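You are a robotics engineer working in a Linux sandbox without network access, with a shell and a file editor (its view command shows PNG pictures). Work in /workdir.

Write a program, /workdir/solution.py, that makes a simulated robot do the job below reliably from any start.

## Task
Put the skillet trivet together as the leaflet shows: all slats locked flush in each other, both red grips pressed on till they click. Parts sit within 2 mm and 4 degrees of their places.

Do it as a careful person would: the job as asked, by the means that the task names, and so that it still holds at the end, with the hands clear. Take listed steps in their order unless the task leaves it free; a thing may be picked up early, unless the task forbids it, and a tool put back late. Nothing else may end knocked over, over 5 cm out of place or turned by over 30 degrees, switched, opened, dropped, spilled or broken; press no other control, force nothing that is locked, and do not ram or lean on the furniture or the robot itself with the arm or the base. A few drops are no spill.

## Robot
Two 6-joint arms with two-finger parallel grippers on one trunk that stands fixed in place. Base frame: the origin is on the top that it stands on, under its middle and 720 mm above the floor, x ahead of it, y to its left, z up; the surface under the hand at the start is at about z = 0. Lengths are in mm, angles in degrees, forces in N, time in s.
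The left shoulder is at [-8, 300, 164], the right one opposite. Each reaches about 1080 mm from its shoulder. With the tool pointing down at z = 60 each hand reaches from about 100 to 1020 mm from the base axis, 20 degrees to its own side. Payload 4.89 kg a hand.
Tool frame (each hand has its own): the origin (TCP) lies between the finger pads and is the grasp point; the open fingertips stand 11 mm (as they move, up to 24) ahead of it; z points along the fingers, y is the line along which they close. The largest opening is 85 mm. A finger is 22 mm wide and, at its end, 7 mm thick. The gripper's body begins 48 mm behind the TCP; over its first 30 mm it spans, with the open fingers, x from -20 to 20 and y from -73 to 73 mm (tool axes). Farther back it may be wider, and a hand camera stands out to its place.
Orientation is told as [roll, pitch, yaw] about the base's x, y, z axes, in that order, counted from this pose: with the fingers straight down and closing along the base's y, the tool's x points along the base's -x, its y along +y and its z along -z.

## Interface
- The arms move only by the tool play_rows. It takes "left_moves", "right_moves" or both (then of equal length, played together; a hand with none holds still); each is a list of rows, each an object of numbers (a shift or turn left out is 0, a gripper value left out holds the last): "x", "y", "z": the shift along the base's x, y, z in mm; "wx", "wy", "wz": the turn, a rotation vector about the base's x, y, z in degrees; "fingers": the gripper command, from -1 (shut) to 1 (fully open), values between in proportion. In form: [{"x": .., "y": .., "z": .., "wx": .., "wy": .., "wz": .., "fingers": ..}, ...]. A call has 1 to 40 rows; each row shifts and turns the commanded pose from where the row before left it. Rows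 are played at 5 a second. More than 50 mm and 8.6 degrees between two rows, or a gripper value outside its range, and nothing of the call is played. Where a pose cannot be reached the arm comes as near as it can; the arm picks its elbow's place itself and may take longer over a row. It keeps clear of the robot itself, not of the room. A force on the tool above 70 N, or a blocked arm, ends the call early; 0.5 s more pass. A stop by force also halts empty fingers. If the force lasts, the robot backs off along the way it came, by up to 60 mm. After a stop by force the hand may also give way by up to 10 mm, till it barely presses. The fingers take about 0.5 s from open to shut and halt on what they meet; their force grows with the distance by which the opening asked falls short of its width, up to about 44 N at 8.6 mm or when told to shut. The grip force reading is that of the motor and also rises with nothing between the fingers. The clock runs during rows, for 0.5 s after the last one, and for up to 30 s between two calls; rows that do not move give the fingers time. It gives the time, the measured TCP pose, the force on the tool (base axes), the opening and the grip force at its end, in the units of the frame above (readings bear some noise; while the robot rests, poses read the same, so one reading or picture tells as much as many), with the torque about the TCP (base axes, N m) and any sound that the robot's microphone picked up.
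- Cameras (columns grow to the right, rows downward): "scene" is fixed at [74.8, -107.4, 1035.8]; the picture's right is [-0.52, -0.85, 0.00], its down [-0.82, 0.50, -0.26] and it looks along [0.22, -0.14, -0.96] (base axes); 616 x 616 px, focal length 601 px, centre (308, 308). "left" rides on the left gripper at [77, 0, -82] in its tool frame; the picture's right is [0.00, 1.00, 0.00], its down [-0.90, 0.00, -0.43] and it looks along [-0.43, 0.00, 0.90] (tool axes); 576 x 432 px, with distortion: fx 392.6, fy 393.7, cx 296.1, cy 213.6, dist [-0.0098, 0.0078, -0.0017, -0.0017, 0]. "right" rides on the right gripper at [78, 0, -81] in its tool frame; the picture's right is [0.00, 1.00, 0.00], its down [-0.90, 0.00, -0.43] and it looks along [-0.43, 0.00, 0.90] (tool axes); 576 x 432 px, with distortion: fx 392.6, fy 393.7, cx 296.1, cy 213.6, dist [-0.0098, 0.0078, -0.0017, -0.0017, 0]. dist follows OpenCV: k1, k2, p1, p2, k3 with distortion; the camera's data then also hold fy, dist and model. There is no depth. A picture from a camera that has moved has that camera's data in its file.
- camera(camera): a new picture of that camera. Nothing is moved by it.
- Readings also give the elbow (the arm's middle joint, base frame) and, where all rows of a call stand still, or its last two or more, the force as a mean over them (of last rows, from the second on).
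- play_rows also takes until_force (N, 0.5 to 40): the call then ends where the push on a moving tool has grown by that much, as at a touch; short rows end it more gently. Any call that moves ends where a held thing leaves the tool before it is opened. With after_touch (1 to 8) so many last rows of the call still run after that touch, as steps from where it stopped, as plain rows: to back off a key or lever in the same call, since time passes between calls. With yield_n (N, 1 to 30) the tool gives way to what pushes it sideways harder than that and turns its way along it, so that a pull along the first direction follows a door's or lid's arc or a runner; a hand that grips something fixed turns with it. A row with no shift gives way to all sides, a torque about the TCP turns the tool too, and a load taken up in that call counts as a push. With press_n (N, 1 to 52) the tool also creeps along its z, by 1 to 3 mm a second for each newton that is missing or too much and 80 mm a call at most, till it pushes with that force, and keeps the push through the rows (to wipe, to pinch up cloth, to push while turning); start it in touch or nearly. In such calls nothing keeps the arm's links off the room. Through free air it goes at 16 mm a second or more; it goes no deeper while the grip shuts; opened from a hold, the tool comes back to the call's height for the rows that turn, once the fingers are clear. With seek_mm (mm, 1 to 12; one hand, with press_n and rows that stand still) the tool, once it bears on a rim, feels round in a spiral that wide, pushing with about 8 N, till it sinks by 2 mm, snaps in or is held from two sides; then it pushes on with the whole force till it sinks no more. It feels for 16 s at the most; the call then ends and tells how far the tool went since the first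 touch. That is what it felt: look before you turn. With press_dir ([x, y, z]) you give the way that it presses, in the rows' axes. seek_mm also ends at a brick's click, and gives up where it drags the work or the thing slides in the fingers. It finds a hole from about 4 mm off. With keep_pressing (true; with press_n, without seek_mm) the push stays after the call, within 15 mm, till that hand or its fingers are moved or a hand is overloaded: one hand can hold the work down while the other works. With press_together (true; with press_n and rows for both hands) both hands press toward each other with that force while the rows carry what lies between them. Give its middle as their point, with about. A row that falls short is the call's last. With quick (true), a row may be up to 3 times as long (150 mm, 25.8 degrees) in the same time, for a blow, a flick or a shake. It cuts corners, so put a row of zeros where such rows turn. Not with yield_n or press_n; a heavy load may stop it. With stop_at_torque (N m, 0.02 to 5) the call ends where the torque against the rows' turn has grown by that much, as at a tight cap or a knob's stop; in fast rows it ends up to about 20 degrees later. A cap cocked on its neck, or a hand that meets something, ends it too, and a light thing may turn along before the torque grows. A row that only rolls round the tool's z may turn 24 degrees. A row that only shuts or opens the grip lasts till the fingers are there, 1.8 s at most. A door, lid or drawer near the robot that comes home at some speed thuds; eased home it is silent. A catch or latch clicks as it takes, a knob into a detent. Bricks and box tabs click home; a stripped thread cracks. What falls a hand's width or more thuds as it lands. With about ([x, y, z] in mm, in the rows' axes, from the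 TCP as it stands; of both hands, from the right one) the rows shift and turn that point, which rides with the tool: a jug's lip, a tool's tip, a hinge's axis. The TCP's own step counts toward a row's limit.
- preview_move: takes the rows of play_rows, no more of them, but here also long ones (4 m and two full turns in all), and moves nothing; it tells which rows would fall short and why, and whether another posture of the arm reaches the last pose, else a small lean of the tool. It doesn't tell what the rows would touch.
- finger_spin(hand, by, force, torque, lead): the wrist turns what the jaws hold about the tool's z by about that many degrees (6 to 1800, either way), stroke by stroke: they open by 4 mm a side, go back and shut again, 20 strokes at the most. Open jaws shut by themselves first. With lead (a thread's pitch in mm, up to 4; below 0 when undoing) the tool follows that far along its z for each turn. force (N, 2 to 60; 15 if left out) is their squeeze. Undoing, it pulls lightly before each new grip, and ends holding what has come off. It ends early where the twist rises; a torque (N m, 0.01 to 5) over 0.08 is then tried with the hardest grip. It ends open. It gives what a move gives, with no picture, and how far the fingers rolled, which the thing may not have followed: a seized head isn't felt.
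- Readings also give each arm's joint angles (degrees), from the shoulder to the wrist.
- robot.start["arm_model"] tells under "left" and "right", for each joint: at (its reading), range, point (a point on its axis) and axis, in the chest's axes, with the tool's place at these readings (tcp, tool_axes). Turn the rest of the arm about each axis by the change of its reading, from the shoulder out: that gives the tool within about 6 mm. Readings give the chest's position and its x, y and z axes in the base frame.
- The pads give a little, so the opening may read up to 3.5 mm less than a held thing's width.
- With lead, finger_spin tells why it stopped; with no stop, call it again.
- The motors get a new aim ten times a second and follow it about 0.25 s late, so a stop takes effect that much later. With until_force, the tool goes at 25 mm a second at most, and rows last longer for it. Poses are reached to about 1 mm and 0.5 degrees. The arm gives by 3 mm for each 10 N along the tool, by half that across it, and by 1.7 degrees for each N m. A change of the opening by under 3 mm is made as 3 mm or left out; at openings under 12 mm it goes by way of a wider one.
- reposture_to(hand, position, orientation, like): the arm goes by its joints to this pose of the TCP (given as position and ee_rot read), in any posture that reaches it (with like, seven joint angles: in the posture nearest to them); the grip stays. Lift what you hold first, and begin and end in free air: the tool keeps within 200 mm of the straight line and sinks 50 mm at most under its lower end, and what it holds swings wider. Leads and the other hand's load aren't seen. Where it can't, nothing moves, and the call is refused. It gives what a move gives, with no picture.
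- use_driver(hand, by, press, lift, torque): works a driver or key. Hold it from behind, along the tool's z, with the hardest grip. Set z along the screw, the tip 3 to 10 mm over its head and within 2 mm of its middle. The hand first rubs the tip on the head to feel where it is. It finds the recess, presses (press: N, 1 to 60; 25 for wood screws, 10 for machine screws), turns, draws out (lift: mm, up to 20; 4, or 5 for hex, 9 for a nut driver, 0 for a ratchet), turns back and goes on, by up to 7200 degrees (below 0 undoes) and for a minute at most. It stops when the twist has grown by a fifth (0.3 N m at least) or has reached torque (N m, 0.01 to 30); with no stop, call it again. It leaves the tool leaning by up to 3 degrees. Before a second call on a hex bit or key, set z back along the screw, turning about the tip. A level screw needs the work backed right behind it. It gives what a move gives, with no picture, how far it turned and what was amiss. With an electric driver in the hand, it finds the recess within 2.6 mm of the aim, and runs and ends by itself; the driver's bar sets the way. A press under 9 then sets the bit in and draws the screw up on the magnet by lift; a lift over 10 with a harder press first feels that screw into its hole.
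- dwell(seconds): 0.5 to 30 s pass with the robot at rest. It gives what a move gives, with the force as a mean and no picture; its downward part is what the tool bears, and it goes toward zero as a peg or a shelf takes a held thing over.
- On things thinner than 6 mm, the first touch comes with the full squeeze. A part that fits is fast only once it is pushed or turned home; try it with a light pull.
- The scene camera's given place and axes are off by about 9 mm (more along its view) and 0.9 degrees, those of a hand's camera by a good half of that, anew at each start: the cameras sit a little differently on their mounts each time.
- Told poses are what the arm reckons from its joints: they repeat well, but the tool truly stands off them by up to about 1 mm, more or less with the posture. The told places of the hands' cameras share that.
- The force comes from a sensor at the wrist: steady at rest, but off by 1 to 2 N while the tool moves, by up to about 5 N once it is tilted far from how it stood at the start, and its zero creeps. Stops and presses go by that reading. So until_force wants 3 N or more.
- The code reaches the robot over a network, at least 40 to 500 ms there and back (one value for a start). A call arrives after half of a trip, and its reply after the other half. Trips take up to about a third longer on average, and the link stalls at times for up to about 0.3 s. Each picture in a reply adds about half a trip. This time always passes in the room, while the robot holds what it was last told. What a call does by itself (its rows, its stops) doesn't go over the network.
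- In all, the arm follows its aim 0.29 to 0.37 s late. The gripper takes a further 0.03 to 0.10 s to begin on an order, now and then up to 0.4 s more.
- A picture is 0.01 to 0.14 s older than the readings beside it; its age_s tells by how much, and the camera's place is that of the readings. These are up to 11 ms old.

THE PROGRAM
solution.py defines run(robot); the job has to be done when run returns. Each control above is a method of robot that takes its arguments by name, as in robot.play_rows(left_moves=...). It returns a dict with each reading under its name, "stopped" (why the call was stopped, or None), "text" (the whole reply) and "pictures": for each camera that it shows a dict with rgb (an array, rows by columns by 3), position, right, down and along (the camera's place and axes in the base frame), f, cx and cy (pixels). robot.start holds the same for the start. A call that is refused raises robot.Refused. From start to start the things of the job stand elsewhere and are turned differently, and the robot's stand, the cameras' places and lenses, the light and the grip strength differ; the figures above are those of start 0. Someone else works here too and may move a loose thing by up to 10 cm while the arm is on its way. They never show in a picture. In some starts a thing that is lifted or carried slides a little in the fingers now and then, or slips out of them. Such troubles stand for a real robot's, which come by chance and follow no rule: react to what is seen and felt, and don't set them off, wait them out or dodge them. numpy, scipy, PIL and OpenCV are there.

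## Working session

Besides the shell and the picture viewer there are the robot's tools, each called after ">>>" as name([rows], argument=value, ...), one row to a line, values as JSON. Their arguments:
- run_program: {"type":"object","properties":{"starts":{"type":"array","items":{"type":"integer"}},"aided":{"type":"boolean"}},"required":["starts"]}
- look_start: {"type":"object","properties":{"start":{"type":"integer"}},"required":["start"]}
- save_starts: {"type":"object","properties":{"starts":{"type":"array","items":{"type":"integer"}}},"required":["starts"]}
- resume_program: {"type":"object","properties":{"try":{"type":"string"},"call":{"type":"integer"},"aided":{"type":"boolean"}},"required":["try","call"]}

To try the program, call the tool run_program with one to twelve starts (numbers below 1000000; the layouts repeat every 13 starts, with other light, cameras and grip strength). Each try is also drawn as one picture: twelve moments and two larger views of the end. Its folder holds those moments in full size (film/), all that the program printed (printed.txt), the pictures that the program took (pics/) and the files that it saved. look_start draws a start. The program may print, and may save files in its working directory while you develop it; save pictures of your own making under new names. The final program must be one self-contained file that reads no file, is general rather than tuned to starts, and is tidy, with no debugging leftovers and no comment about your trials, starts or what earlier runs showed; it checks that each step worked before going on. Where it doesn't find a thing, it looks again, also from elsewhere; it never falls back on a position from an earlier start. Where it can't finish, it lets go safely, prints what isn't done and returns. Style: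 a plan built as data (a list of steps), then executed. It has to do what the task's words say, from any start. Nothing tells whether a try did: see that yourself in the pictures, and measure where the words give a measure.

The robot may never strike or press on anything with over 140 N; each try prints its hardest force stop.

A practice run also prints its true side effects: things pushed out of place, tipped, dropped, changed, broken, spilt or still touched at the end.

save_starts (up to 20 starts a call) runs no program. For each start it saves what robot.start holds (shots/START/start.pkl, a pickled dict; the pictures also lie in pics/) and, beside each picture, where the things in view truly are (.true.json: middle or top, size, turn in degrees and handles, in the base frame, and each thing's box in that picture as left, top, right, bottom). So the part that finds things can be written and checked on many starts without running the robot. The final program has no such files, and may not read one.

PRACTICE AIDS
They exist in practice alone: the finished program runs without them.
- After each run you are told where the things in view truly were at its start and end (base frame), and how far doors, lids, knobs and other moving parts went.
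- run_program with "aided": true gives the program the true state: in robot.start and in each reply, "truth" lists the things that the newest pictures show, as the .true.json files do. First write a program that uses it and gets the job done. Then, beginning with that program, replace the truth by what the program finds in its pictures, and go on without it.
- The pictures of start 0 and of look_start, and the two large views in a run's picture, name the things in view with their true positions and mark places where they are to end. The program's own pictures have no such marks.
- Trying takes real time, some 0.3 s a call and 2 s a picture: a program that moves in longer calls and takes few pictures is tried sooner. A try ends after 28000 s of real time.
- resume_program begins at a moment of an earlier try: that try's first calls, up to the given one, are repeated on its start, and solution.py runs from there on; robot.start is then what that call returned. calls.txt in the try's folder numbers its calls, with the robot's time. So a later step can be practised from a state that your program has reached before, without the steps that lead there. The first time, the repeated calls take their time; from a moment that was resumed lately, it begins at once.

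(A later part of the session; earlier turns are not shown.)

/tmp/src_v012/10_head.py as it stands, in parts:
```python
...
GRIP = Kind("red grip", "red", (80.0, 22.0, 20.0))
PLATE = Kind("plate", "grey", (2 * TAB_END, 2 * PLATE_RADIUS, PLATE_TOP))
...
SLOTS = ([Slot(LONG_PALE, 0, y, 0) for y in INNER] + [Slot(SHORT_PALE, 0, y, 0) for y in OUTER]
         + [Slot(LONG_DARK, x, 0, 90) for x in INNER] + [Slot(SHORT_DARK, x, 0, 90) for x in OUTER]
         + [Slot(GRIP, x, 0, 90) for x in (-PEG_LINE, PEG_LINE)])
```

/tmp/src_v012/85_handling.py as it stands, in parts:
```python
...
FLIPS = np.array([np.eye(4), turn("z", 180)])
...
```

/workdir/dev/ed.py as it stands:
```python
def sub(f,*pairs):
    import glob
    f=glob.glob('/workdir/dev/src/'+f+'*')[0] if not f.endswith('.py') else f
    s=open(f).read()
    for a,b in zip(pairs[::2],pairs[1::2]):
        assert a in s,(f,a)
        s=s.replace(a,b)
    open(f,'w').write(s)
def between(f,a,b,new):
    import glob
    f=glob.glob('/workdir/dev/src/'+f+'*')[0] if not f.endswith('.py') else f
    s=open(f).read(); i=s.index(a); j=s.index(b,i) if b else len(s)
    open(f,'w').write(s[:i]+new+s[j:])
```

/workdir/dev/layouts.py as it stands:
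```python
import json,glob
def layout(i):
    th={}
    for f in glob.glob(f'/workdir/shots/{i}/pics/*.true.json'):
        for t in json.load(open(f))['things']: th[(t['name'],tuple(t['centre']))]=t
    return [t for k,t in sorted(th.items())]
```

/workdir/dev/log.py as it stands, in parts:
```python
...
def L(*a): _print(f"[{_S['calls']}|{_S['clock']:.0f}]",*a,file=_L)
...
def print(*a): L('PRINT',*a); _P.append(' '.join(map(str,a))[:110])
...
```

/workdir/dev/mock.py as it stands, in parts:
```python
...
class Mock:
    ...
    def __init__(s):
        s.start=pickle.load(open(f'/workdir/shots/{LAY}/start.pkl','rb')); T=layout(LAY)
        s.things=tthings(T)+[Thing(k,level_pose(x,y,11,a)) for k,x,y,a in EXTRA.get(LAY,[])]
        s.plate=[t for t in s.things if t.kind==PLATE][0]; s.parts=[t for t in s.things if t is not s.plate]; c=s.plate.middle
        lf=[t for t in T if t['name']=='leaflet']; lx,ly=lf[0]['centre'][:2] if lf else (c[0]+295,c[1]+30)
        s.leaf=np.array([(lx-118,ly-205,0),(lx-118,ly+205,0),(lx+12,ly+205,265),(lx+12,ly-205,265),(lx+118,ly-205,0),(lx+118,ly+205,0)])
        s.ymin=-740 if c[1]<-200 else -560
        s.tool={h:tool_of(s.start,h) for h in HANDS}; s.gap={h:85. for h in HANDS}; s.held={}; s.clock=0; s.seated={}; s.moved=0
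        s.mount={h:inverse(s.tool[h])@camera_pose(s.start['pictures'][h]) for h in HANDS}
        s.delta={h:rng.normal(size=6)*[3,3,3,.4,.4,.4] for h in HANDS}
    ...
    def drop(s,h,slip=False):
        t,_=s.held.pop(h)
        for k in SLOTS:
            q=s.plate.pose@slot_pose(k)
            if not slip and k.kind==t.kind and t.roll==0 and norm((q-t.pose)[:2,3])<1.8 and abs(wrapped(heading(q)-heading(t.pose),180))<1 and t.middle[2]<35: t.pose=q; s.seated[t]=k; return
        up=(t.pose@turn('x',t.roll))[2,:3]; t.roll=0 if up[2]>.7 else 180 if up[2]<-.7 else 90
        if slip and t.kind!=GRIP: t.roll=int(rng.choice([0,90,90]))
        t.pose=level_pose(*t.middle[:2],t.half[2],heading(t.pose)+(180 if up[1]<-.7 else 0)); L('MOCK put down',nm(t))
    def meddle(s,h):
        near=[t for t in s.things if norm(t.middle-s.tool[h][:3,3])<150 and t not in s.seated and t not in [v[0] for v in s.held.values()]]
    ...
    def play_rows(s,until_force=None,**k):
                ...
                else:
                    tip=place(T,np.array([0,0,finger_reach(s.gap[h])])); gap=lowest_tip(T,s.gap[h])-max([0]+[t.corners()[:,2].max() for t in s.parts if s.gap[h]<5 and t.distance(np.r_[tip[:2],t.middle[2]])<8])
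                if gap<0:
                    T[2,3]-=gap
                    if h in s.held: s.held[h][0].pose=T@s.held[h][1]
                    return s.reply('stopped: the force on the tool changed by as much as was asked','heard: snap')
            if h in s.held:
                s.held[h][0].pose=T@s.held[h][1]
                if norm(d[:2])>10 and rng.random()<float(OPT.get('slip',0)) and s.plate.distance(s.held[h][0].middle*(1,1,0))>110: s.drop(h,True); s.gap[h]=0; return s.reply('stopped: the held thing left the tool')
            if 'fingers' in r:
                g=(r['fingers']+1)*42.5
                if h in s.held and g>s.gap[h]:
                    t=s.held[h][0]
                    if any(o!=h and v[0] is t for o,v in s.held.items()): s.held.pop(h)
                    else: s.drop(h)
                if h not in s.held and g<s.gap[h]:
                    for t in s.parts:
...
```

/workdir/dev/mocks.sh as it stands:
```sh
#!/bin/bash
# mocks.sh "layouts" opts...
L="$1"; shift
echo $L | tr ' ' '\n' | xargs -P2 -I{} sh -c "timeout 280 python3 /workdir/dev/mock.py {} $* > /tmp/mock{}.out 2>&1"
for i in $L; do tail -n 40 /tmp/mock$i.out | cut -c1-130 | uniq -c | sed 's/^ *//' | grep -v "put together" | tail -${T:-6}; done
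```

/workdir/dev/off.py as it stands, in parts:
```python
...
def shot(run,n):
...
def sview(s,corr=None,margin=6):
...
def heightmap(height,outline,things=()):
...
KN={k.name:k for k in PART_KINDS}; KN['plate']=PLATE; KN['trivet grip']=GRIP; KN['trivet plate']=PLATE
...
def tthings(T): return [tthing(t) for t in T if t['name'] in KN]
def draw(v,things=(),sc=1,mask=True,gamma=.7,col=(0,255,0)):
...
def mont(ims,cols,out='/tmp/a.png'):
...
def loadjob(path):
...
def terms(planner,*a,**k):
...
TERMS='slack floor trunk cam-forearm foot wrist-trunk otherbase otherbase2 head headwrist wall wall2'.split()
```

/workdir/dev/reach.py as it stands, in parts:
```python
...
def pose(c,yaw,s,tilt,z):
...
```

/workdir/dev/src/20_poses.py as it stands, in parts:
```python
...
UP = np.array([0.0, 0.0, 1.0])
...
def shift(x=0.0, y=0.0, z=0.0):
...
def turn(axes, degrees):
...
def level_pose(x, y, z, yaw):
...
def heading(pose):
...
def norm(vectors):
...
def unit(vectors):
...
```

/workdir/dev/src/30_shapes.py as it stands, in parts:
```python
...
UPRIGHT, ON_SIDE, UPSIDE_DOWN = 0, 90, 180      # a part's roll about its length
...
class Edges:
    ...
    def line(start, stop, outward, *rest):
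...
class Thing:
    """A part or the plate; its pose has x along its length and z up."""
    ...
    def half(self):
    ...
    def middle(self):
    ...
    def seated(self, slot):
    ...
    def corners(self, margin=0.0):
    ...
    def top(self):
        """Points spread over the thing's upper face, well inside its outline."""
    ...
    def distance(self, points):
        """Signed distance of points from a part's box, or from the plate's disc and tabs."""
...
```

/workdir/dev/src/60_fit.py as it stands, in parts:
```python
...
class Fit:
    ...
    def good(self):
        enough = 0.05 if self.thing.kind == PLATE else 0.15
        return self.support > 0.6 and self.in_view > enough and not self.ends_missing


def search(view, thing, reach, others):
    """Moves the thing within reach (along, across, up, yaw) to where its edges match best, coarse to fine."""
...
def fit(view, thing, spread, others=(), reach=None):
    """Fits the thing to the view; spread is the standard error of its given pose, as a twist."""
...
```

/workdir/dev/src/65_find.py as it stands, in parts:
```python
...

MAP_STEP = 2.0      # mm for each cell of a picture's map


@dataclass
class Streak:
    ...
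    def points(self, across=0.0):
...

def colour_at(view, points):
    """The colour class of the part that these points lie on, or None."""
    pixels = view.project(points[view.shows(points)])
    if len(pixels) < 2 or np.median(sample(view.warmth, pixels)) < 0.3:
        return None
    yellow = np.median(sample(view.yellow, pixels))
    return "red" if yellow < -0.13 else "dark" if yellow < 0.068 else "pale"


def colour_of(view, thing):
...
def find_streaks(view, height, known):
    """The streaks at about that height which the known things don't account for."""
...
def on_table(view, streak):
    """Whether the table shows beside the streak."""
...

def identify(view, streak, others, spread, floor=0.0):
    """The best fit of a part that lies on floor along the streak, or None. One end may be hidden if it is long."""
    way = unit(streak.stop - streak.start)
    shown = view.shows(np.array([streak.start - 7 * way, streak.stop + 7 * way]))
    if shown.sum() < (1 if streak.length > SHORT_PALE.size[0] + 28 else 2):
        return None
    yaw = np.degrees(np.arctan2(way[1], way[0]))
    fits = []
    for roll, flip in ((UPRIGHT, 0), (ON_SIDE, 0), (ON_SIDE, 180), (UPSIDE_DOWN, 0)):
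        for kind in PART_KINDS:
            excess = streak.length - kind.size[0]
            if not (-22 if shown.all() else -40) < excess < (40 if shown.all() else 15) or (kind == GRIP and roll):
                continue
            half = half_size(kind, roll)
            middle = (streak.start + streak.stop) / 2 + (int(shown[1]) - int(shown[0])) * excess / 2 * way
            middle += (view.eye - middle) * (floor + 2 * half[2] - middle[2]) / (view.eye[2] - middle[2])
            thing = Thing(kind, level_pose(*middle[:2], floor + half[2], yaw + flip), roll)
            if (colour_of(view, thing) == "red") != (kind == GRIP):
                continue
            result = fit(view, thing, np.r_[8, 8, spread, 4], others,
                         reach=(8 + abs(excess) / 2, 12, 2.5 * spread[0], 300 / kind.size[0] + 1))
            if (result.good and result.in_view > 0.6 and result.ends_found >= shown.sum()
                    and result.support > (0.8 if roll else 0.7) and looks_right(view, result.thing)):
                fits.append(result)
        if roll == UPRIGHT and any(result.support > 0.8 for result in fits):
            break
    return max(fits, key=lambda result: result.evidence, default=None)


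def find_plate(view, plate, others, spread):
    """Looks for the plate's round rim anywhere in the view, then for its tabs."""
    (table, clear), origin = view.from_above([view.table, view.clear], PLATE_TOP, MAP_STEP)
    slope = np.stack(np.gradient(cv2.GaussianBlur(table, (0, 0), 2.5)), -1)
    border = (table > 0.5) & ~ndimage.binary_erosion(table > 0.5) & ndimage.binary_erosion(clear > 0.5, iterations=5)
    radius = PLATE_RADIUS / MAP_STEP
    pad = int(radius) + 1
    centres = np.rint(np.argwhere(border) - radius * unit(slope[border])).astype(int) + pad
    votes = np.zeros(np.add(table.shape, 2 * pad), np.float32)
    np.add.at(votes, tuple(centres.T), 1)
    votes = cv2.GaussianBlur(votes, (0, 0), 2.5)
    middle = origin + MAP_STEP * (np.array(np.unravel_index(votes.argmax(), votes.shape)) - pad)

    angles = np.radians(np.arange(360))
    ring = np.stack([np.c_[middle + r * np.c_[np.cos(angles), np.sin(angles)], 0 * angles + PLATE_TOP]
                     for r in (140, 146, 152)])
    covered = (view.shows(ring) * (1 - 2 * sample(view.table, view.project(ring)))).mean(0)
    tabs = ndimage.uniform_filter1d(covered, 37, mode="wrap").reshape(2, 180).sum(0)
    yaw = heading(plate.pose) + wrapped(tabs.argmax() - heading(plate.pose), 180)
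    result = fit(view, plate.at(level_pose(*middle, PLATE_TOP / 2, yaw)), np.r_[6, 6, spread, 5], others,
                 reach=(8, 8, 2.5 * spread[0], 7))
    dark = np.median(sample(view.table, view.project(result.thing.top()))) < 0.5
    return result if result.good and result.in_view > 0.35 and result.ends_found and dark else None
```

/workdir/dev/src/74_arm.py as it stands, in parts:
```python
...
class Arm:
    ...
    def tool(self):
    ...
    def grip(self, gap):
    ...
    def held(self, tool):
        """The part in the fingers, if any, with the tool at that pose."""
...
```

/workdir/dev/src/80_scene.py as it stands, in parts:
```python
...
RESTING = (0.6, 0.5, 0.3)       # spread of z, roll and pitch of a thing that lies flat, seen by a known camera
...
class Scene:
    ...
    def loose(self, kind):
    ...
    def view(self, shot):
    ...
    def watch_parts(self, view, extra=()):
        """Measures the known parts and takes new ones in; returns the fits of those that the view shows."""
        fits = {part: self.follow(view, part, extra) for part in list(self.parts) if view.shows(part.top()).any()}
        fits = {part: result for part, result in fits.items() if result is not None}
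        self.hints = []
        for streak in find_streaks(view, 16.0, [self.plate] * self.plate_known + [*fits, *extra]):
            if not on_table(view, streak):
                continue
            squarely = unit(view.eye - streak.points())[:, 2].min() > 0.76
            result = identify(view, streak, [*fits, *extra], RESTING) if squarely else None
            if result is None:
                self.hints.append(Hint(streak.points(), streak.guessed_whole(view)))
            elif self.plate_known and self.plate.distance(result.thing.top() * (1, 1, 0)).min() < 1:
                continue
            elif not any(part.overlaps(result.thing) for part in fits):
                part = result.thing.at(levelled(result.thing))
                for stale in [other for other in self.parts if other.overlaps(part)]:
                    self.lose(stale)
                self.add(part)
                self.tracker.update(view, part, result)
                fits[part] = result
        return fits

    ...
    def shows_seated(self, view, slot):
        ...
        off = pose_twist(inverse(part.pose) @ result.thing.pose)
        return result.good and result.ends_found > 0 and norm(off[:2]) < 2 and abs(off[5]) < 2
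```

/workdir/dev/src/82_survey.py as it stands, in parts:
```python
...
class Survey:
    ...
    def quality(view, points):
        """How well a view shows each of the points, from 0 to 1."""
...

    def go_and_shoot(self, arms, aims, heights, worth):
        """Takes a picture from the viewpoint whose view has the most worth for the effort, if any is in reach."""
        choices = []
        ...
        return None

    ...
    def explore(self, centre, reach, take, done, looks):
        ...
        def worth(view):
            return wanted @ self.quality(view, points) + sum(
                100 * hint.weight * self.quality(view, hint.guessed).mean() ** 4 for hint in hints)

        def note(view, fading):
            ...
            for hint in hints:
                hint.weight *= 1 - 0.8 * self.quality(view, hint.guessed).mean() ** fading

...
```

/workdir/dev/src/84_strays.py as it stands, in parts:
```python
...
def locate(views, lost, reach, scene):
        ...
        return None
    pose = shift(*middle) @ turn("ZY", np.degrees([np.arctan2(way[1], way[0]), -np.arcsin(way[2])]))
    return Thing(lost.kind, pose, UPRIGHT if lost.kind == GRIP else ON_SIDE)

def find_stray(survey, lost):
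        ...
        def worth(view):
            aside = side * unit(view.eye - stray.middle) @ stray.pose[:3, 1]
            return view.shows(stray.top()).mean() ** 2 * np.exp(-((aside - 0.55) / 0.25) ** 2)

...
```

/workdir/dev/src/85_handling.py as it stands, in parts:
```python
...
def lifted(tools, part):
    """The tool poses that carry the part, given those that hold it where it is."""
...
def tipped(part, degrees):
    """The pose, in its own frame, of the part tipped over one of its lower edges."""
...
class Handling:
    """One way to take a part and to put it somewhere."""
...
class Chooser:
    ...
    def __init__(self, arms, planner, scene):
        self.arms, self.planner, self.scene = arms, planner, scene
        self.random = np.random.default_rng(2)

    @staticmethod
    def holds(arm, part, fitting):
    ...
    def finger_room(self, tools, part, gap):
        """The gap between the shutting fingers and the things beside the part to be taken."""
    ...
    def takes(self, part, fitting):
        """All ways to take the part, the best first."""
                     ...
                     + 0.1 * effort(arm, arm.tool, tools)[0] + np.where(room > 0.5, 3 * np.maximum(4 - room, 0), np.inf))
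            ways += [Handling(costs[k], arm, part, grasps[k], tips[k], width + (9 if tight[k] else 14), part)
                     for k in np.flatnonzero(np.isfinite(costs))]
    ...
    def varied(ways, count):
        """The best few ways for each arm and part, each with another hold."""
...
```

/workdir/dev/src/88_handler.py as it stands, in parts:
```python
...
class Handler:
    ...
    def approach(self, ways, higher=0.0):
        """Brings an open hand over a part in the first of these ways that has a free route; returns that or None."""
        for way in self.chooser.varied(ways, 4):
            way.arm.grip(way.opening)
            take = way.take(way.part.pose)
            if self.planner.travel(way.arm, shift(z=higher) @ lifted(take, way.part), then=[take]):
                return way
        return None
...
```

```bash
cd /workdir && grep -n "PRINT" /tmp/mock0/log.txt | head -3; grep -n -A32 "STEP seat part 8" /tmp/mock0/log.txt | cut -c1-150
```

```text
377:[249|348] PRINT seat part 8, a long dark slat: the long dark slat isn't where it lay
394:[260|357] PRINT seat part 8, a long dark slat: the long dark slat isn't where it lay
411:[271|366] PRINT seat part 8, a long dark slat: the long dark slat isn't where it lay
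367:[242|339] STEP seat part 8, a long dark slat
368-[242|339]   route left [596.9, 110.0, 380.0, 0.0, 0.0, 33.7] 3 True 0.0s
369-[244|342]   l 9  [439.0, -2.5, 190.0] [-0.0, 0.0, 10.9] F [0, 0, 0] gap 0.0  
370-[246|344]   l 8  [596.9, 110.0, 380.0] [-0.0, 0.0, 33.7] F [0, 0, 0] gap 0.0  
371-[246|344]   park left True 0.3s
372-[248|348]   r 15  [399.9, -571.1, 80.8] [-0.0, -10.0, -90.0] F [0, 0, 0] gap 26.000000000000004  
373-[249|348] SHOT 43 right [399.9, -571.1, 80.8, -0.0, -10.0, -90.0]
374-[249|348]    plate None known [ 3.97  2.9  -1.53 -0.49 -0.25  0.02] 0.23
375-[249|348]    parts 2 of 7 hints 1 0.2s
376-[249|348]    - lds(399.9,-608.6,11.0)@89.9 lost 1
377-[249|348] PRINT seat part 8, a long dark slat: the long dark slat isn't where it lay
378-[250|349]   r 3  [399.9, -571.1, 111.2] [-0.0, -10.0, -90.0] F [0, 0, 0] gap 26.000000000000004  
379-[252|350]   l 2  [597.0, 110.0, 380.0] [-0.0, 0.0, 33.7] F [0, 0, 0] gap 0.0  
380-[252|350]   park left True 0.1s
381-[254|353]   r 8  [417.1, -549.9, 380.0] [-0.0, -0.0, -86.1] F [0, 0, 0] gap 26.000000000000004  
382-[254|353]   park right True 0.1s
383-[254|353] RECOVER  0.2s
384-[256|355]   r 5  [356.7, -619.6, 340.0] [-0.0, 12.0, -72.6] F [0, 0, 0] gap 26.000000000000004  
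385-[257|355] SHOT 44 right [356.7, -619.6, 340.0, 0.0, 12.0, -72.6]
386-[257|355]    plate None known [ 3.94  2.85 -1.54 -0.49 -0.25  0.01] 0.22
387-[257|355]    + lds(399.8,-608.7,11.0)@90.1 err[-0.2, 0.3, 0.1]
388-[257|355]    parts 4 of 7 hints 1 0.2s
389-[259|357]   r 7  [399.6, -571.4, 80.8] [-0.0, -10.0, -90.0] F [0, 0, 0] gap 26.000000000000004  
390-[260|357] SHOT 45 right [399.6, -571.4, 80.8, -0.0, -10.0, -90.0]
391-[260|357]    plate None known [ 3.94  2.84 -1.53 -0.5  -0.25  0.01] 0.22
392-[260|357]    parts 2 of 7 hints 1 0.1s
393-[260|357]    - lds(399.7,-608.9,11.0)@90.1 lost 1
394-[260|357] PRINT seat part 8, a long dark slat: the long dark slat isn't where it lay
395-[261|358]   r 3  [399.6, -571.4, 111.2] [-0.0, -10.0, -90.0] F [0, 0, 0] gap 26.000000000000004  
396-[263|359]   l 2  [596.9, 110.0, 380.0] [-0.0, 0.0, 33.6] F [0, 0, 0] gap 0.0  
397-[263|359]   park left True 0.1s
398-[265|362]   r 8  [417.1, -550.0, 380.0] [-0.0, -0.0, -85.9] F [0, 0, 0] gap 26.000000000000004  
399-[265|362]   park right True 0.1s
```

```bash
cd /workdir && cat > /tmp/t.py <<'EOF'
exec(open('/workdir/dev/off.py').read())
s=shot('/tmp/mock0',43); v=sview(s)
t=min(s.things,key=lambda t:norm(t.middle-(399.9,-608.6,11)))
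r=fit(v,t,(.8,.8,.5,.2,.2,.5),[o for o in s.things if o is not t],reach=(4,4,1,2)); print(r.in_view,r.support,r.ends_found,r.ends_missing,colour_of(v,r.thing))
mont([draw(v,[t])],1)
EOF
python3 /tmp/t.py
```

```text
0.96875 0.8892568854127595 1 1 dark
```

View /tmp/a.png

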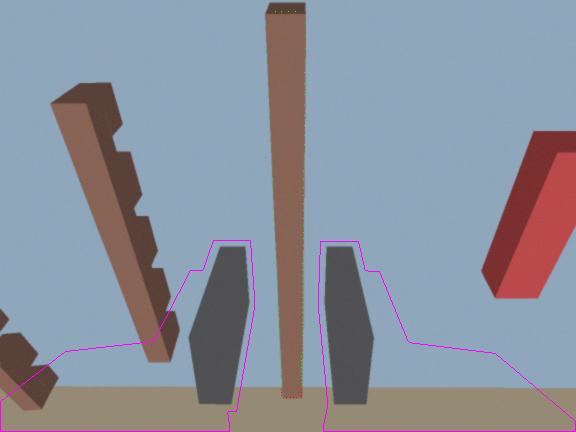

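```bash
cd /workdir && python3 - <<'EOF'
exec(open('/workdir/dev/ed.py').read())
sub('60','self.in_view > enough and not self.ends_missing','self.in_view > enough and self.ends_found >= self.ends_missing')
sub('65','''result.ends_found >= shown.sum()
''','''result.ends_found >= shown.sum() and not result.ends_missing
''','''    return result if result.good and result.in_view > 0.35 and result.ends_found and dark else None''',
'''    whole = result.in_view > 0.35 and result.ends_found and not result.ends_missing
    return result if result.good and whole and dark else None''')
sub('80','''        return result.good and result.ends_found > 0 and norm(off[:2]) < 2 and abs(off[5]) < 2''',
'''        ends_there = result.ends_found > 0 and not result.ends_missing
        return result.good and ends_there and norm(off[:2]) < 2 and abs(off[5]) < 2''')
sub('88','''        for way in self.chooser.varied(ways, 4):
            way.arm.grip(way.opening)
            take = way.take(way.part.pose)
''','''        for way in self.chooser.varied(ways, 4):
            way.arm.grip(way.opening)
            take = way.take(way.part.pose)
            self.chooser.used.append(take)
''')
sub('85','''        self.random = np.random.default_rng(2)
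''','''        self.random = np.random.default_rng(2)
        self.used = []      # tool poses at which a part was to be taken; if it still lies there, another may do better
''','''            ways += [Handling(costs[k]''','''            for used in self.used:
                costs += 20 * ((norm((tools - used)[:, :3, 3]) < 12) & (norm((tools - used)[:, :3, 0]) < 0.12))
            ways += [Handling(costs[k]''')
EOF
export OMP_NUM_THREADS=1 && time T=2 dev/mocks.sh "0 1 2 4 5 6 7 8"
```

```text
Still running in the background as job /tmp/bash_jobs.1000/a820eca1ea72 (pid 5168).
```

```bash
cd /workdir && for i in 0 1 2 4 5 6 7 8; do echo "== $i"; tail -n 2 /tmp/mock$i.out | cut -c1-200; grep -c PRINT /tmp/mock$i/log.txt; tail -n 1 /tmp/mock$i/log.txt | cut -c1-150; done
```

```text
== 0
0 troubles; ['The trivet is put together.'] 65 shots; real 55 cpu 54
RESULT 0 seated 14 clock 611 moved 0
1
[440|611] PRINT The trivet is put together.
== 1
0 troubles; ['The trivet is put together.'] 66 shots; real 85 cpu 82
RESULT 1 seated 14 clock 592 moved 0
1
[436|592] PRINT The trivet is put together.
== 2
0 troubles; ['The trivet is put together.'] 59 shots; real 45 cpu 44
RESULT 2 seated 14 clock 537 moved 0
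1
[384|537] PRINT The trivet is put together.
== 4
0 troubles; ['The trivet is put together.'] 64 shots; real 58 cpu 57
RESULT 4 seated 14 clock 617 moved 0
1
[437|617] PRINT The trivet is put together.
== 5
5
[837|1054]    parts 1 of 4 hints 2 0.1s
== 6
5
[858|1088]    parts 1 of 4 hints 1 0.1s
== 7
0 troubles; ['The trivet is put together.'] 66 shots; real 57 cpu 56
RESULT 7 seated 14 clock 621 moved 0
1
[446|621] PRINT The trivet is put together.
== 8
3
[667|925] NO PICK 0
```

```bash
cd /workdir && pkill -f mock.py; for i in 5 6 8; do echo "== $i"; grep -E "PRINT|STAGING|CLEAR|NO PICK" /tmp/mock$i/log.txt | cut -c1-170 | head -8; done
```

```text
== 5
[248|330] NO PICK 0
[248|330] STAGING sps(190.3,-582.7,11.0)@87.0 [('right', 25, 'sps(203.8,-218.9,11.0)@-113.9'), ('left', 34, 'sps(168.5,-239.2,11.0)@-98.2')] 1.3s
[332|447] NO PICK 0
[332|447] STAGING lds(511.5,-649.6,11.0)@21.0 [('right', 43, 'lds(460.5,-612.2,11.0)@6.0'), ('right', 43, 'lds(490.9,-606.3,11.0)@17.3')] 1.2s
[455|618] PRINT seat part 10, a long dark slat: no long dark slat is to be seen
[551|727] PRINT seat part 10, a long dark slat: no long dark slat is to be seen
[631|817] PRINT seat part 10, a long dark slat: no long dark slat is to be seen
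[717|913] PRINT seat part 10, a long dark slat: no long dark slat is to be seen
== 6
[197|259] NO PICK 0
[197|259] STAGING lps(250.3,-612.7,11.0)@103.9 [('right', 25, 'lps(184.8,-78.5,11.0)@-100.2'), ('right', 25, 'lps(175.6,-99.6,11.0)@94.8')] 2.2s
[262|352] NO PICK 0
[262|352] STAGING sps(162.4,-625.8,11.0)@104.1 [('right', 34, 'sps(146.5,-103.4,11.0)@111.1'), ('right', 35, 'sps(162.7,-101.7,11.0)@-45.2')] 4.3s
[457|608] PRINT seat part 10, a long dark slat: no long dark slat is to be seen
[540|718] PRINT seat part 10, a long dark slat: no long dark slat is to be seen
[631|823] PRINT seat part 10, a long dark slat: no long dark slat is to be seen
[727|941] PRINT seat part 10, a long dark slat: no long dark slat is to be seen
== 8
[202|280] NO PICK 0
[202|280] STAGING sps(125.6,-587.4,11.0)@-18.0 [('right', 29, 'sps(187.7,-179.1,11.0)@19.7'), ('right', 30, 'sps(195.9,-179.2,11.0)@40.1')] 1.0s
[307|434] NO PICK 0
[307|434] STAGING lds(551.5,-531.7,11.0)@-22.0 [('right', 43, 'lds(419.3,-555.3,11.0)@-73.4'), ('right', 43, 'lds(406.4,-592.6,11.0)@-112.6')] 0.9s
[374|526] NO PICK 0
[374|526] STAGING sds(96.2,50.5,11.0)@-64.1 [] 0.1s
[374|526] NO PICK 0
[431|609] NO PICK 0
```

```bash
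cd /workdir && export OMP_NUM_THREADS=1; cat > /tmp/t.py <<'EOF'
exec(open('/workdir/dev/off.py').read())
for i in (5,6,8):
    print(i,[(t.kind.name[0]+t.kind.colour[0],t.middle[:2].round().tolist()) for t in tthings(layout(i)) if t.kind.colour=='dark'])
j=loadjob('/tmp/mock8/survey.pkl')
p=min(j.scene.parts,key=lambda t:norm(t.middle-(96,50,11)))
for arm in j.arms:
    holds,tips,costs=j.chooser.holds(arm,p,False); grasps=(FLIPS[:,None]@holds).reshape(-1,4,4); T=np.tile([tipped(p,d) for d in tips],(2,1,1)); tools=p.pose@T@grasps
    t=np.minimum(terms(j.planner,arm,tools,26,dip_under=22),terms(j.planner,arm,lifted(tools,p),26,dip_under=22)); k=t.min(1).argsort()[::-1][:3]
    print(arm.hand,[(TERMS[t[q].argmin()],t[q].min().round(1),j.chooser.finger_room(tools[q:q+1],p,26).round(1)) for q in k])
print(len(j.chooser.takes(p,False)))
EOF
python3 /tmp/t.py; grep -E "SURVEY|   \+ lds" /tmp/mock5/log.txt /tmp/mock6/log.txt | cut -c1-100; grep -A12 "STAGING sds" /tmp/mock8/log.txt | head -30 | cut -c1-150
```

```text
5 [('ld', [192.0, 3.0]), ('ld', [234.0, -632.0]), ('ld', [377.0, 8.0]), ('ld', [512.0, -650.0]), ('sd', [33.0, -197.0])]
6 [('ld', [188.0, 92.0]), ('ld', [335.0, -635.0]), ('ld', [373.0, -15.0]), ('ld', [525.0, -589.0]), ('sd', [53.0, -571.0]), ('sd', [245.0, -32.0])]
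8 [('ld', [185.0, -32.0]), ('ld', [240.0, -604.0]), ('ld', [381.0, -66.0]), ('ld', [552.0, -532.0]), ('sd', [96.0, 51.0]), ('sd', [317.0, -551.0])]
left [('head', np.float64(-1.7), array([10.])), ('head', np.float64(-2.1), array([10.])), ('head', np.float64(-2.3), array([10.]))]
right [('head', np.float64(-1.7), array([10.])), ('head', np.float64(-2.1), array([10.])), ('head', np.float64(-2.1), array([10.]))]
0
/tmp/mock5/log.txt:[59|78]    + lds(511.6,-649.8,11.0)@21.0 err[-0.4, 0.2, 0.0]
/tmp/mock5/log.txt:[62|84]    + lds(377.4,7.9,11.0)@86.0 err[0.4, -0.1, -0.0]
/tmp/mock5/log.txt:[67|90]    + lds(191.8,3.2,11.0)@-97.0 err[-0.2, 0.2, -0.0]
/tmp/mock5/log.txt:[137|171] SURVEY done 13
/tmp/mock5/log.txt:[350|471]    + lds(460.5,-612.2,11.0)@6.0 err[-0.3, -0.1, -0.1]
/tmp/mock6/log.txt:[54|64]    + lds(188.1,91.9,11.0)@-1.0 err[0.1, -0.1, 0.0]
/tmp/mock6/log.txt:[54|64]    + lds(372.7,-14.8,11.0)@-89.0 err[-0.3, 0.2, -0.0]
/tmp/mock6/log.txt:[57|67]    + lds(525.0,-589.4,11.0)@10.1 err[-0.0, -0.4, 0.1]
/tmp/mock6/log.txt:[116|142] SURVEY done 13
[374|526] STAGING sds(96.2,50.5,11.0)@-64.1 [] 0.1s
[374|526] NO PICK 0
[374|526]   route left [670.7, 527.8, 380.0, 0.0, 0.0, 15.6] 4 True 0.6s
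[376|528]   l 7  [219.9, -201.8, 240.0] [-0.0, 12.0, 22.8] F [0, 0, 0] gap 0.0  
[378|533]   l 20  [591.0, 393.3, 240.0] [-0.0, -0.0, 61.4] F [0, 0, 0] gap 0.0  
[380|535]   l 7  [670.7, 527.8, 380.0] [-0.0, -0.0, 15.6] F [0, 0, 0] gap 0.0  
[380|535]   park left True 0.8s
[382|539]   r 18  [-47.5, 170.9, 340.0] [-0.0, 24.0, 34.4] F [0, 0, 0] gap 0.0  
[383|539] SHOT 57 right [-47.5, 170.9, 340.0, -0.0, 24.0, 34.4]
[383|539]    plate None known [-3.05  2.67  3.5   0.54  0.33 -0.  ] 0.25
[383|539]    parts 1 of 3 hints 1 0.1s
[385|543]   r 15  [-23.4, 139.1, 340.0] [-0.0, 0.0, -49.3] F [0, 0, 0] gap 0.0  
[386|543] SHOT 58 right [-23.4, 139.1, 340.0, 0.0, 0.0, -49.3]
```

```bash
cd /workdir && export OMP_NUM_THREADS=1; cat > /tmp/t.py <<'EOF'
exec(open('/workdir/dev/off.py').read())
ims=[]
for f in ('/tmp/mock8/survey.pkl','/workdir/runs/012_start8/survey.pkl','/workdir/runs/012_start8/end.pkl'):
    j=loadjob(f); r=j.scene.room; ims.append(heightmap(r.height,r.outline,j.scene.things))
cv2.imwrite('/tmp/a.png',np.vstack(ims))
EOF
python3 /tmp/t.py; grep -E "SHOT|parts|PICK|PRINT" /tmp/mock8/log.txt | awk -F'[][|]' '$2>=374' | head -24 | cut -c1-120
```

```text
[374|526] SHOT 56 left [274.3, -349.4, 230.0, 0.0, 24.0, -8.8]
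[374|526]    parts 0 of 3 hints 0 0.0s
[374|526] NO PICK 0
[374|526] NO PICK 0
[383|539] SHOT 57 right [-47.5, 170.9, 340.0, -0.0, 24.0, 34.4]
[383|539]    parts 1 of 3 hints 1 0.1s
[386|543] SHOT 58 right [-23.4, 139.1, 340.0, 0.0, 0.0, -49.3]
[386|543]    parts 1 of 3 hints 1 0.1s
[390|547] SHOT 59 right [78.1, 87.6, 81.5, -0.0, -20.0, -64.0]
[390|547]    parts 1 of 3 hints 0 0.1s
[393|553] PICKED right sds(96.0,50.8,11.0)@-64.0 cost 36.5 grasp [-40.9, 0.0, 24.5, 0.0, -20.0, 0.0] open 26
[398|559] SHOT 60 right [372.6, -280.6, 81.5, 0.0, -20.0, -91.1]
[409|574] SHOT 61 right [433.4, -274.2, 230.0, 0.0, 0.0, -158.5]
[409|574]    parts 1 of 2 hints 1 0.1s
[413|580] SHOT 62 left [442.5, -50.8, 79.5, 0.0, 10.0, 95.5]
[413|580]    parts 1 of 2 hints 0 0.1s
[416|586] PICKED left rg(444.7,-74.0,10.0)@-84.5 cost 15.7 grasp [-23.5, 0.0, 23.5, 0.0, 10.0, 180.0] open 36
[423|595] SHOT 63 left [144.2, -294.4, 79.4, 0.0, 10.0, 89.0]
[431|609] NO PICK 0
[431|609] NO PICK 0
[436|619] SHOT 64 right [613.2, -499.9, 340.0, 0.0, 0.0, -155.4]
[436|619]    parts 1 of 1 hints 2 0.1s
[439|621] SHOT 65 right [614.3, -661.6, 340.0, 0.0, 0.0, 161.3]
[439|621]    parts 1 of 1 hints 1 0.1s
```

View /tmp/a.png

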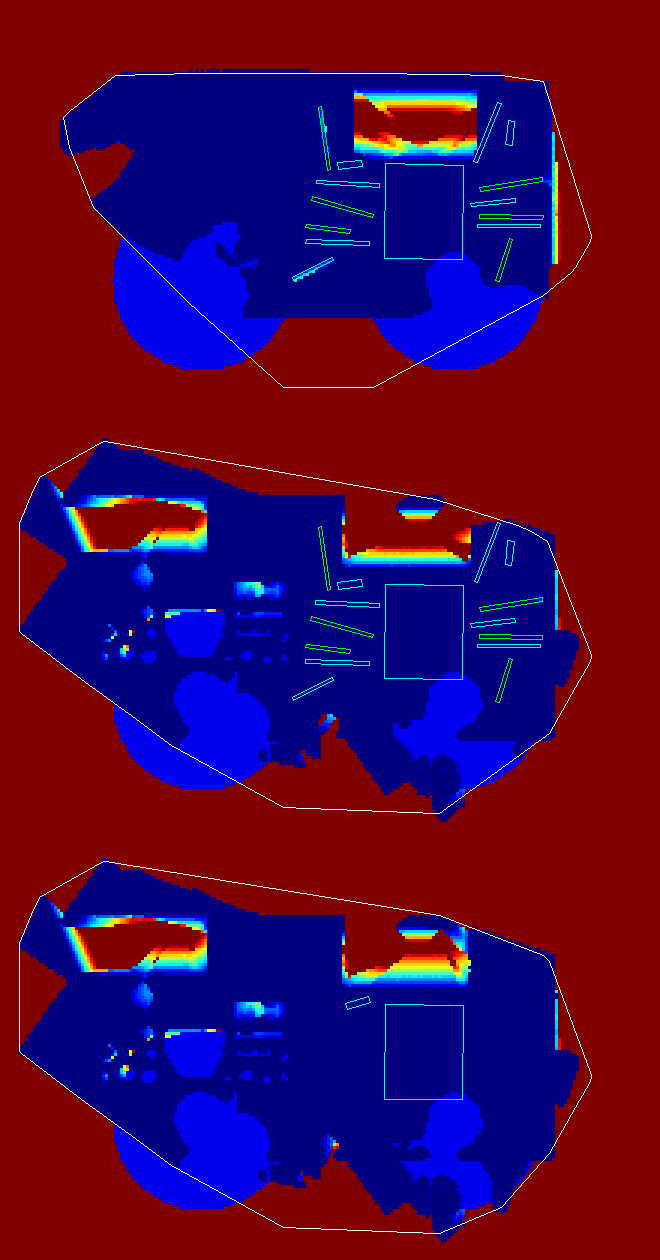

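```bash
cd /workdir && export OMP_NUM_THREADS=1; cat > /tmp/why.py <<'EOF'
def why(j,p):
  for arm in j.arms:
    holds,tips,costs=j.chooser.holds(arm,p,False); grasps=(FLIPS[:,None]@holds).reshape(-1,4,4); T=np.tile([tipped(p,d) for d in tips],(2,1,1)); tools=p.pose@T@grasps
    g=round(2*p.half[1])+14; t=np.minimum(terms(j.planner,arm,tools,g,dip_under=2*p.half[2]),terms(j.planner,arm,lifted(tools,p),g,dip_under=2*p.half[2])); k=t.min(1).argsort()[::-1][:3]
    print('  ',arm.hand,[(TERMS[t[q].argmin()],float(t[q].min().round(1)),float(j.chooser.finger_room(tools[q:q+1],p,g).round(1)[0])) for q in k])
EOF
cat > /tmp/t.py <<'EOF'
exec(open('/workdir/dev/off.py').read()); exec(open('/tmp/why.py').read())
for f in ('/tmp/mock8/survey.pkl','/workdir/runs/012_start8/survey.pkl'):
    j=loadjob(f)
    for p in j.scene.loose(GRIP): print(p.middle,len(j.chooser.takes(p,False))); why(j,p)
EOF
python3 /tmp/t.py; cp /tmp/why.py dev/why.py; awk -F'[][|]' '$2>=431' /tmp/mock8/log.txt | head -8 | cut -c1-150
```

```text
[444.68 -74.15  10.  ] 195
   left [('floor', 13.8, 10.0), ('floor', 13.8, 10.0), ('floor', 13.8, 10.0)]
   right [('floor', 13.8, 10.0), ('floor', 13.8, 10.0), ('floor', 13.8, 10.0)]
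[ 550.56 -606.72   10.  ] 93
   left [('slack', -14.0, 10.0), ('slack', -14.0, 10.0), ('slack', -14.0, 10.0)]
   right [('floor', 13.8, 10.0), ('floor', 13.8, 10.0), ('floor', 13.8, 10.0)]
[445.14 -73.14  10.  ] 261
   left [('floor', 13.8, 10.0), ('floor', 13.8, 10.0), ('floor', 13.8, 10.0)]
   right [('floor', 13.8, 10.0), ('floor', 13.8, 10.0), ('floor', 13.8, 10.0)]
[ 550.81 -606.21   10.  ] 75
   left [('slack', -14.0, 10.0), ('slack', -14.0, 10.0), ('slack', -14.0, 10.0)]
   right [('floor', 13.8, 10.0), ('floor', 13.8, 10.0), ('floor', 13.8, 10.0)]
[431|609]   l 3  [143.9, -317.8, 84.4] [-0.0, 24.0, 89.0] F [0, 0, 0] gap 0.0  
[431|609] PRESS left True
[431|609] STEP seat part 14, a red grip
[431|609] NO PICK 0
[431|609] STAGING rg(550.6,-606.9,10.0)@-6.0 [] 8.4s
[431|609] NO PICK 0
[433|614]   l 22  [492.3, 262.8, 380.0] [-0.0, -0.0, 92.5] F [0, 0, 0] gap 0.0  
[433|614]   park left True 0.5s
```

```bash
cd /workdir && export OMP_NUM_THREADS=1; cat > /tmp/t.py <<'EOF'
exec(open('/workdir/dev/off.py').read())
for f in ['/tmp/mock8/survey.pkl']+[f'/workdir/runs/012_start{i}/survey.pkl' for i in (0,1,2,3,5,6,7,8,9,10,11,12)]+['/workdir/runs/011_start4/survey.pkl']:
    if not glob.glob(f): continue
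    j=loadjob(f); out=[]
    for n,slot in enumerate(SLOTS):
        p=j.plate.seated(slot); best=(-99,'',0); cnt=0
        for arm in j.arms:
            holds,_,_=j.chooser.holds(arm,Thing(slot.kind,np.eye(4)),True); tools=(p.pose@FLIPS[:,None]@holds).reshape(-1,4,4); g=round(2*p.half[1])+14
            t=np.minimum(terms(j.planner,arm,tools,g,dip_under=30),terms(j.planner,arm,lifted(tools,p),g,dip_under=30)); k=t.min(1).argmax(); cnt+=(t.min(1)>0).sum()
            best=max(best,(t[k].min(),TERMS[t[k].argmin()]))
        if cnt<14: out.append(f'{n}:{best[0]:.0f}{best[1]}x{cnt}')
    print(f.split('/')[-2],j.plate.middle[:2].round(),round(heading(j.plate.pose)),out)
EOF
python3 /tmp/t.py
```

```text
mock8 [ 287. -320.] -1 ['12:15floorx7', '13:-9headx0']
012_start0 [ 311. -295.] 11 ['12:15floorx7']
012_start1 [ 303. -297.] -89 []
012_start2 [ 332. -107.] 87 []
012_start3 [ 317. -310.] -90 []
012_start5 [ 347. -309.] 87 []
012_start6 [ 317. -310.] -90 []
012_start7 [ 313. -115.] 89 []
012_start8 [ 287. -320.] -1 ['12:15floorx7']
012_start9 [ 272. -358.] -90 ['4:16floorx11', '9:16floorx13', '13:12slackx8']
012_start10 [ 343. -111.] 88 []
012_start11 [ 333. -119.] -88 []
012_start12 [ 328. -109.] -87 []
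```

```bash
cd /workdir && python3 - <<'EOF'
exec(open('/workdir/dev/ed.py').read())
sub('/workdir/dev/mock.py',"s.ymin=-740 if","s.ymin=-790 if","(c[0]+295,c[1]+30)","(c[0]+315,c[1]+30)",
" and s.plate.distance(s.held[h][0].middle*(1,1,0))>110: s.drop(h,True)",": s.drop(h,True)",
"t.pose=level_pose(*t.middle[:2],t.half[2],heading(t.pose)+(180 if up[1]<-.7 else 0)); L(",
"t.pose=level_pose(*t.middle[:2],t.half[2],heading(t.pose)+(180 if up[1]<-.7 else 0))\n        P=t.top()*(1,1,0); t.pose[2,3]+=max([0,8*(s.plate.distance(P).min()<0)]+[u.corners()[:,2].max() for u in s.parts if u is not t and u.distance(P+u.middle*(0,0,1)).min()<6]); L(")
EOF
export OMP_NUM_THREADS=1 && time T=3 dev/mocks.sh "2 3" slip=0.03; grep -hE "PRINT|MOCK|LOCATE|HAND_OVER|RESCUE" /tmp/mock[23]/log.txt | cut -c1-170
```

```text
1 RESULT 2 seated 14 clock 594 moved 0
1 9 troubles; ["seat part 6, a short pale slat: the short pale slat isn't where it lay", 'Not done: seat part 6, a short pale slat; 
1 RESULT 3 seated 5 clock 457 moved 0
[365|512] MOCK put down rg(339.4,35.9,10.0)@176.8
[366|514] PRINT seat part 14, a red grip: the red grip slipped out of the left hand
[392|543] LOCATE 4 rg(339.2,35.9,56.0)@-3.0 -> ('rg(338.8,36.1,14.8)@-3.1', np.float64(10.8), 'err[-0.6, 0.2, 0.0]') 0.3s
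[406|561] LOCATE 6 rg(338.8,36.1,14.8)@-3.1 -> ('rg(338.8,35.5,7.1)@-1.3', np.float64(14.5), 'err[-0.6, -0.4, 1.9]') 0.2s
[411|573] PRINT seat part 14, a red grip: the fingers didn't get hold of the red grip
[432|594] PRINT The trivet is put together.
[206|271] MOCK put down sps/90(220.0,-654.1,28.0)@-158.4
[207|273] PRINT seat part 6, a short pale slat: the short pale slat slipped out of the right hand
[224|285] LOCATE 4 sps(219.9,-654.1,57.1)@21.6 -> ('sps/90(223.0,-654.1,27.5)@20.8', np.float64(-16.2), 'err[3.0, 0.0, -0.8]') 0.3s
[230|294] LOCATE 6 sps/90(223.0,-654.1,27.5)@20.8 -> ('sps/90(221.4,-654.6,28.5)@21.6', np.float64(-3.8), 'err[1.4, -0.5, -0.0]') 0.1s
[240|313] MOCK put down sps/90(168.6,-664.4,6.0)@81.5
[242|316] RESCUE  0.4s
[249|325] PRINT seat part 6, a short pale slat: the short pale slat isn't where it lay
[260|335] PRINT seat part 6, a short pale slat: the short pale slat isn't where it lay
[271|346] PRINT seat part 6, a short pale slat: the short pale slat isn't where it lay
[282|356] PRINT seat part 6, a short pale slat: the short pale slat isn't where it lay
[293|366] PRINT seat part 6, a short pale slat: the short pale slat isn't where it lay
[321|408] HAND_OVER  1.4s
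[325|415] MOCK put down sps(428.3,4.7,11.0)@167.3
[340|432] MOCK put down sps/90(403.6,-9.3,6.0)@163.9
[341|433] PRINT seat part 6, a short pale slat: the short pale slat slipped out of the right hand
[353|443] PRINT seat part 6, a short pale slat: the short pale slat isn't where it lay
[364|452] PRINT seat part 6, a short pale slat: the short pale slat isn't where it lay
[369|457] PRINT Not done: seat part 6, a short pale slat; seat part 7, a long dark slat; seat part 8, a long dark slat; seat part 9, a long dark slat; seat part 10, a lon
real	1m4.093s
user	1m54.695s
sys	0m1.694s
```

```bash
cd /workdir && export OMP_NUM_THREADS=1; awk -F'[][|]' '$2>=242 && $2<=260' /tmp/mock3/log.txt | grep -E "SHOT|\+|- " | cut -c1-130; cat > /tmp/t.py <<'EOF'
exec(open('/workdir/dev/off.py').read())
import re
ns=[int(re.search(r'SHOT (\d+)',l).group(1)) for l in open('/tmp/mock3/log.txt') if 'SHOT' in l and l.startswith(('[249|','[260|'))]
ims=[]
for n in ns:
    s=shot('/tmp/mock3',n); v=sview(s)
    t=[t for t in s.things if t.roll==90][0]
    r=fit(v,t,(.8,.8,.5,.2,.2,.5),[o for o in s.things if o is not t],reach=(4,4,1,2)); print(r.in_view,r.support,r.ends_found,r.ends_missing,colour_of(v,r.thing)); ims.append(draw(v,[t]))
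mont(ims,2)
EOF
python3 /tmp/t.py
```

```text
[245|320] SHOT 44 right [243.4, -750.8, 340.0, 0.0, 24.0, -26.2]
[245|320]    + sps(175.0,-666.9,11.0)@81.4 err[6.4, -2.5, -0.0]
[249|325] SHOT 45 right [175.4, -666.7, 79.2, 0.0, 0.0, -98.6]
[249|325]    - sps(175.3,-666.7,11.0)@81.4 lost 1
[257|333] SHOT 46 right [318.5, -710.0, 340.0, -0.0, 24.0, -56.5]
[257|333]    + sps(177.7,-665.6,11.0)@81.4 err[9.1, -1.3, -0.1]
[260|335] SHOT 47 right [177.4, -669.1, 80.7, 0.0, 10.0, -98.6]
[260|335]    - sps(177.9,-665.6,11.0)@81.4 lost 1Traceback (most recent call last):
  File "/tmp/t.py", line 7, in <module>
    t=[t for t in s.things if t.roll==90][0]
      ~~~~~~~~~~~~~~~~~~~~~~~~~~~~~~~~~~~^^^
IndexError: list index out of range
```

View /tmp/a.png

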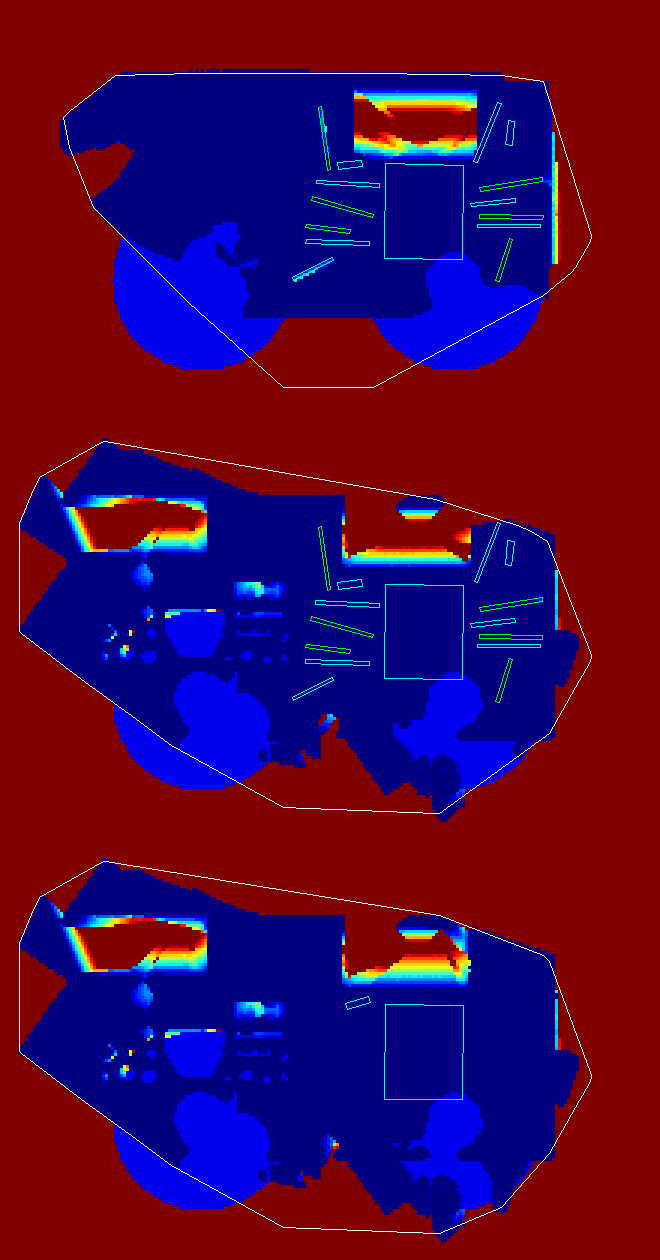

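```bash
cd /workdir && python3 - <<'EOF'
exec(open('/workdir/dev/ed.py').read())
sub('65','''MAP_STEP = 2.0      # mm for each cell of a picture's map
''','''MAP_STEP = 2.0      # mm for each cell of a picture's map
OVERHEAD = 0.3      # seen more from the side than this, a toppled slat looks like an upright one
''','''def colour_at(view, points):''','''def sideways(view, line):
    """How far to the side of a level line of points the camera stands, as the sine of its angle."""
    return unit(view.eye - line.mean(0)) @ unit(np.cross(UP, line[-1] - line[0]))


def colour_at(view, points):''',
'''def identify(view, streak, others, spread, floor=0.0):
    """The best fit of a part that lies on floor along the streak, or None. One end may be hidden if it is long."""''',
'''def identify(view, streak, others, spread):
    """The best fit of a part that lies flat along the streak, or None. One end may be hidden if it is long."""''',
'''    for roll, flip in ((UPRIGHT, 0), (ON_SIDE, 0), (ON_SIDE, 180), (UPSIDE_DOWN, 0)):
''','''    toppled = [(ON_SIDE, 0), (ON_SIDE, 180), (UPSIDE_DOWN, 0)] if abs(sideways(view, streak.points())) < OVERHEAD else []
    for roll, flip in [(UPRIGHT, 0)] + toppled:
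''','(floor + 2 * half[2]','(2 * half[2]','floor + half[2]','half[2]',
'''        if roll == UPRIGHT and any(result.support > 0.8 for result in fits):
            break
''','')
sub('80','''            squarely = unit(view.eye - streak.points())[:, 2].min() > 0.76
''','''            squarely = (unit(view.eye - streak.points())[:, 2].min() > 0.76
                        and not (self.lost and abs(sideways(view, streak.points())) >= OVERHEAD))
''')
sub('82','''    def go_and_shoot(''','''    def hint_quality(self, view, hint):
        overhead = np.clip((OVERHEAD - abs(sideways(view, hint.guessed))) / 0.1, 0, 1) if self.scene.lost else 1
        return self.quality(view, hint.guessed).mean() * overhead

    def go_and_shoot(''','self.quality(view, hint.guessed).mean() ** 4','self.hint_quality(view, hint) ** 4','self.quality(view, hint.guessed).mean() ** fading','self.hint_quality(view, hint) ** fading')
sub('84','''            aside = side * unit(view.eye - stray.middle) @ stray.pose[:3, 1]
''','''            aside = side * sideways(view, stray.top())
''','''    pose = shift(*middle) @ turn("ZY", np.degrees([np.arctan2(way[1], way[0]), -np.arcsin(way[2])]))''',
'''    slope = np.arcsin(way[2]) * (0.3 if lost.kind == GRIP else 1.0)
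    pose = shift(*middle) @ turn("ZY", np.degrees([np.arctan2(way[1], way[0]), -slope]))''')
EOF
export OMP_NUM_THREADS=1; cat > /tmp/t4.py <<'EOF'
exec(open('/workdir/dev/off.py').read())
# identify on real shots from run 012, nothing known: compare to truth
from collections import Counter
C=Counter()
for r in sys.argv[1:]:
  for f in sorted(glob.glob(f'/workdir/runs/{r}/shot*.pkl')):
    s=shot(f.rsplit('/',1)[0],int(f[-7:-4]))
    if s.tool[2,3]<170 or s.n<9: continue
    v=sview(s); T=[t for t in s.truth or [] if t['name'] in KN]; plate=[t for t in s.things if t.kind==PLATE]
    for st in find_streaks(v,16.,plate):
        if not on_table(v,st) or unit(v.eye-st.points())[:,2].min()<=.76: continue
        res=identify(v,st,[],RESTING)
        if res is None: continue
        t=res.thing; oh=abs(sideways(v,st.points()))<OVERHEAD
        m=[q for q in T if KN[q['name']]==t.kind and norm(t.middle[:2]-q['centre'][:2])<12]
        key=(bool(oh),t.roll,'none' if not m else 'side' if m[0]['centre'][2]<8 else 'up' if m[0]['centre'][2]<12 else 'high'); C[key]+=1
        if (t.roll!=0)!=(key[2]=='side') and key[2]!='none' or t.roll and key[2]=='none': print(r,s.n,key,t.kind.name,round(res.support,2))
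print(sorted(C.items()))
EOF
(python3 /tmp/t4.py 012_start{0,1,2,3,5,6} > /tmp/o1 2>&1 &  python3 /tmp/t4.py 012_start{7,8,9,10,11,12} >/tmp/o2 2>&1; wait); tail -n 14 /tmp/o1 /tmp/o2
```

```text
==> /tmp/o1 <==
[((False, 0, 'up'), 44), ((True, 0, 'up'), 115), ((True, 90, 'side'), 1)]

==> /tmp/o2 <==
012_start7 15 (True, 180, 'none') short dark slat 0.92
[((False, 0, 'up'), 96), ((True, 0, 'up'), 239), ((True, 90, 'side'), 1), ((True, 180, 'none'), 1)]
```

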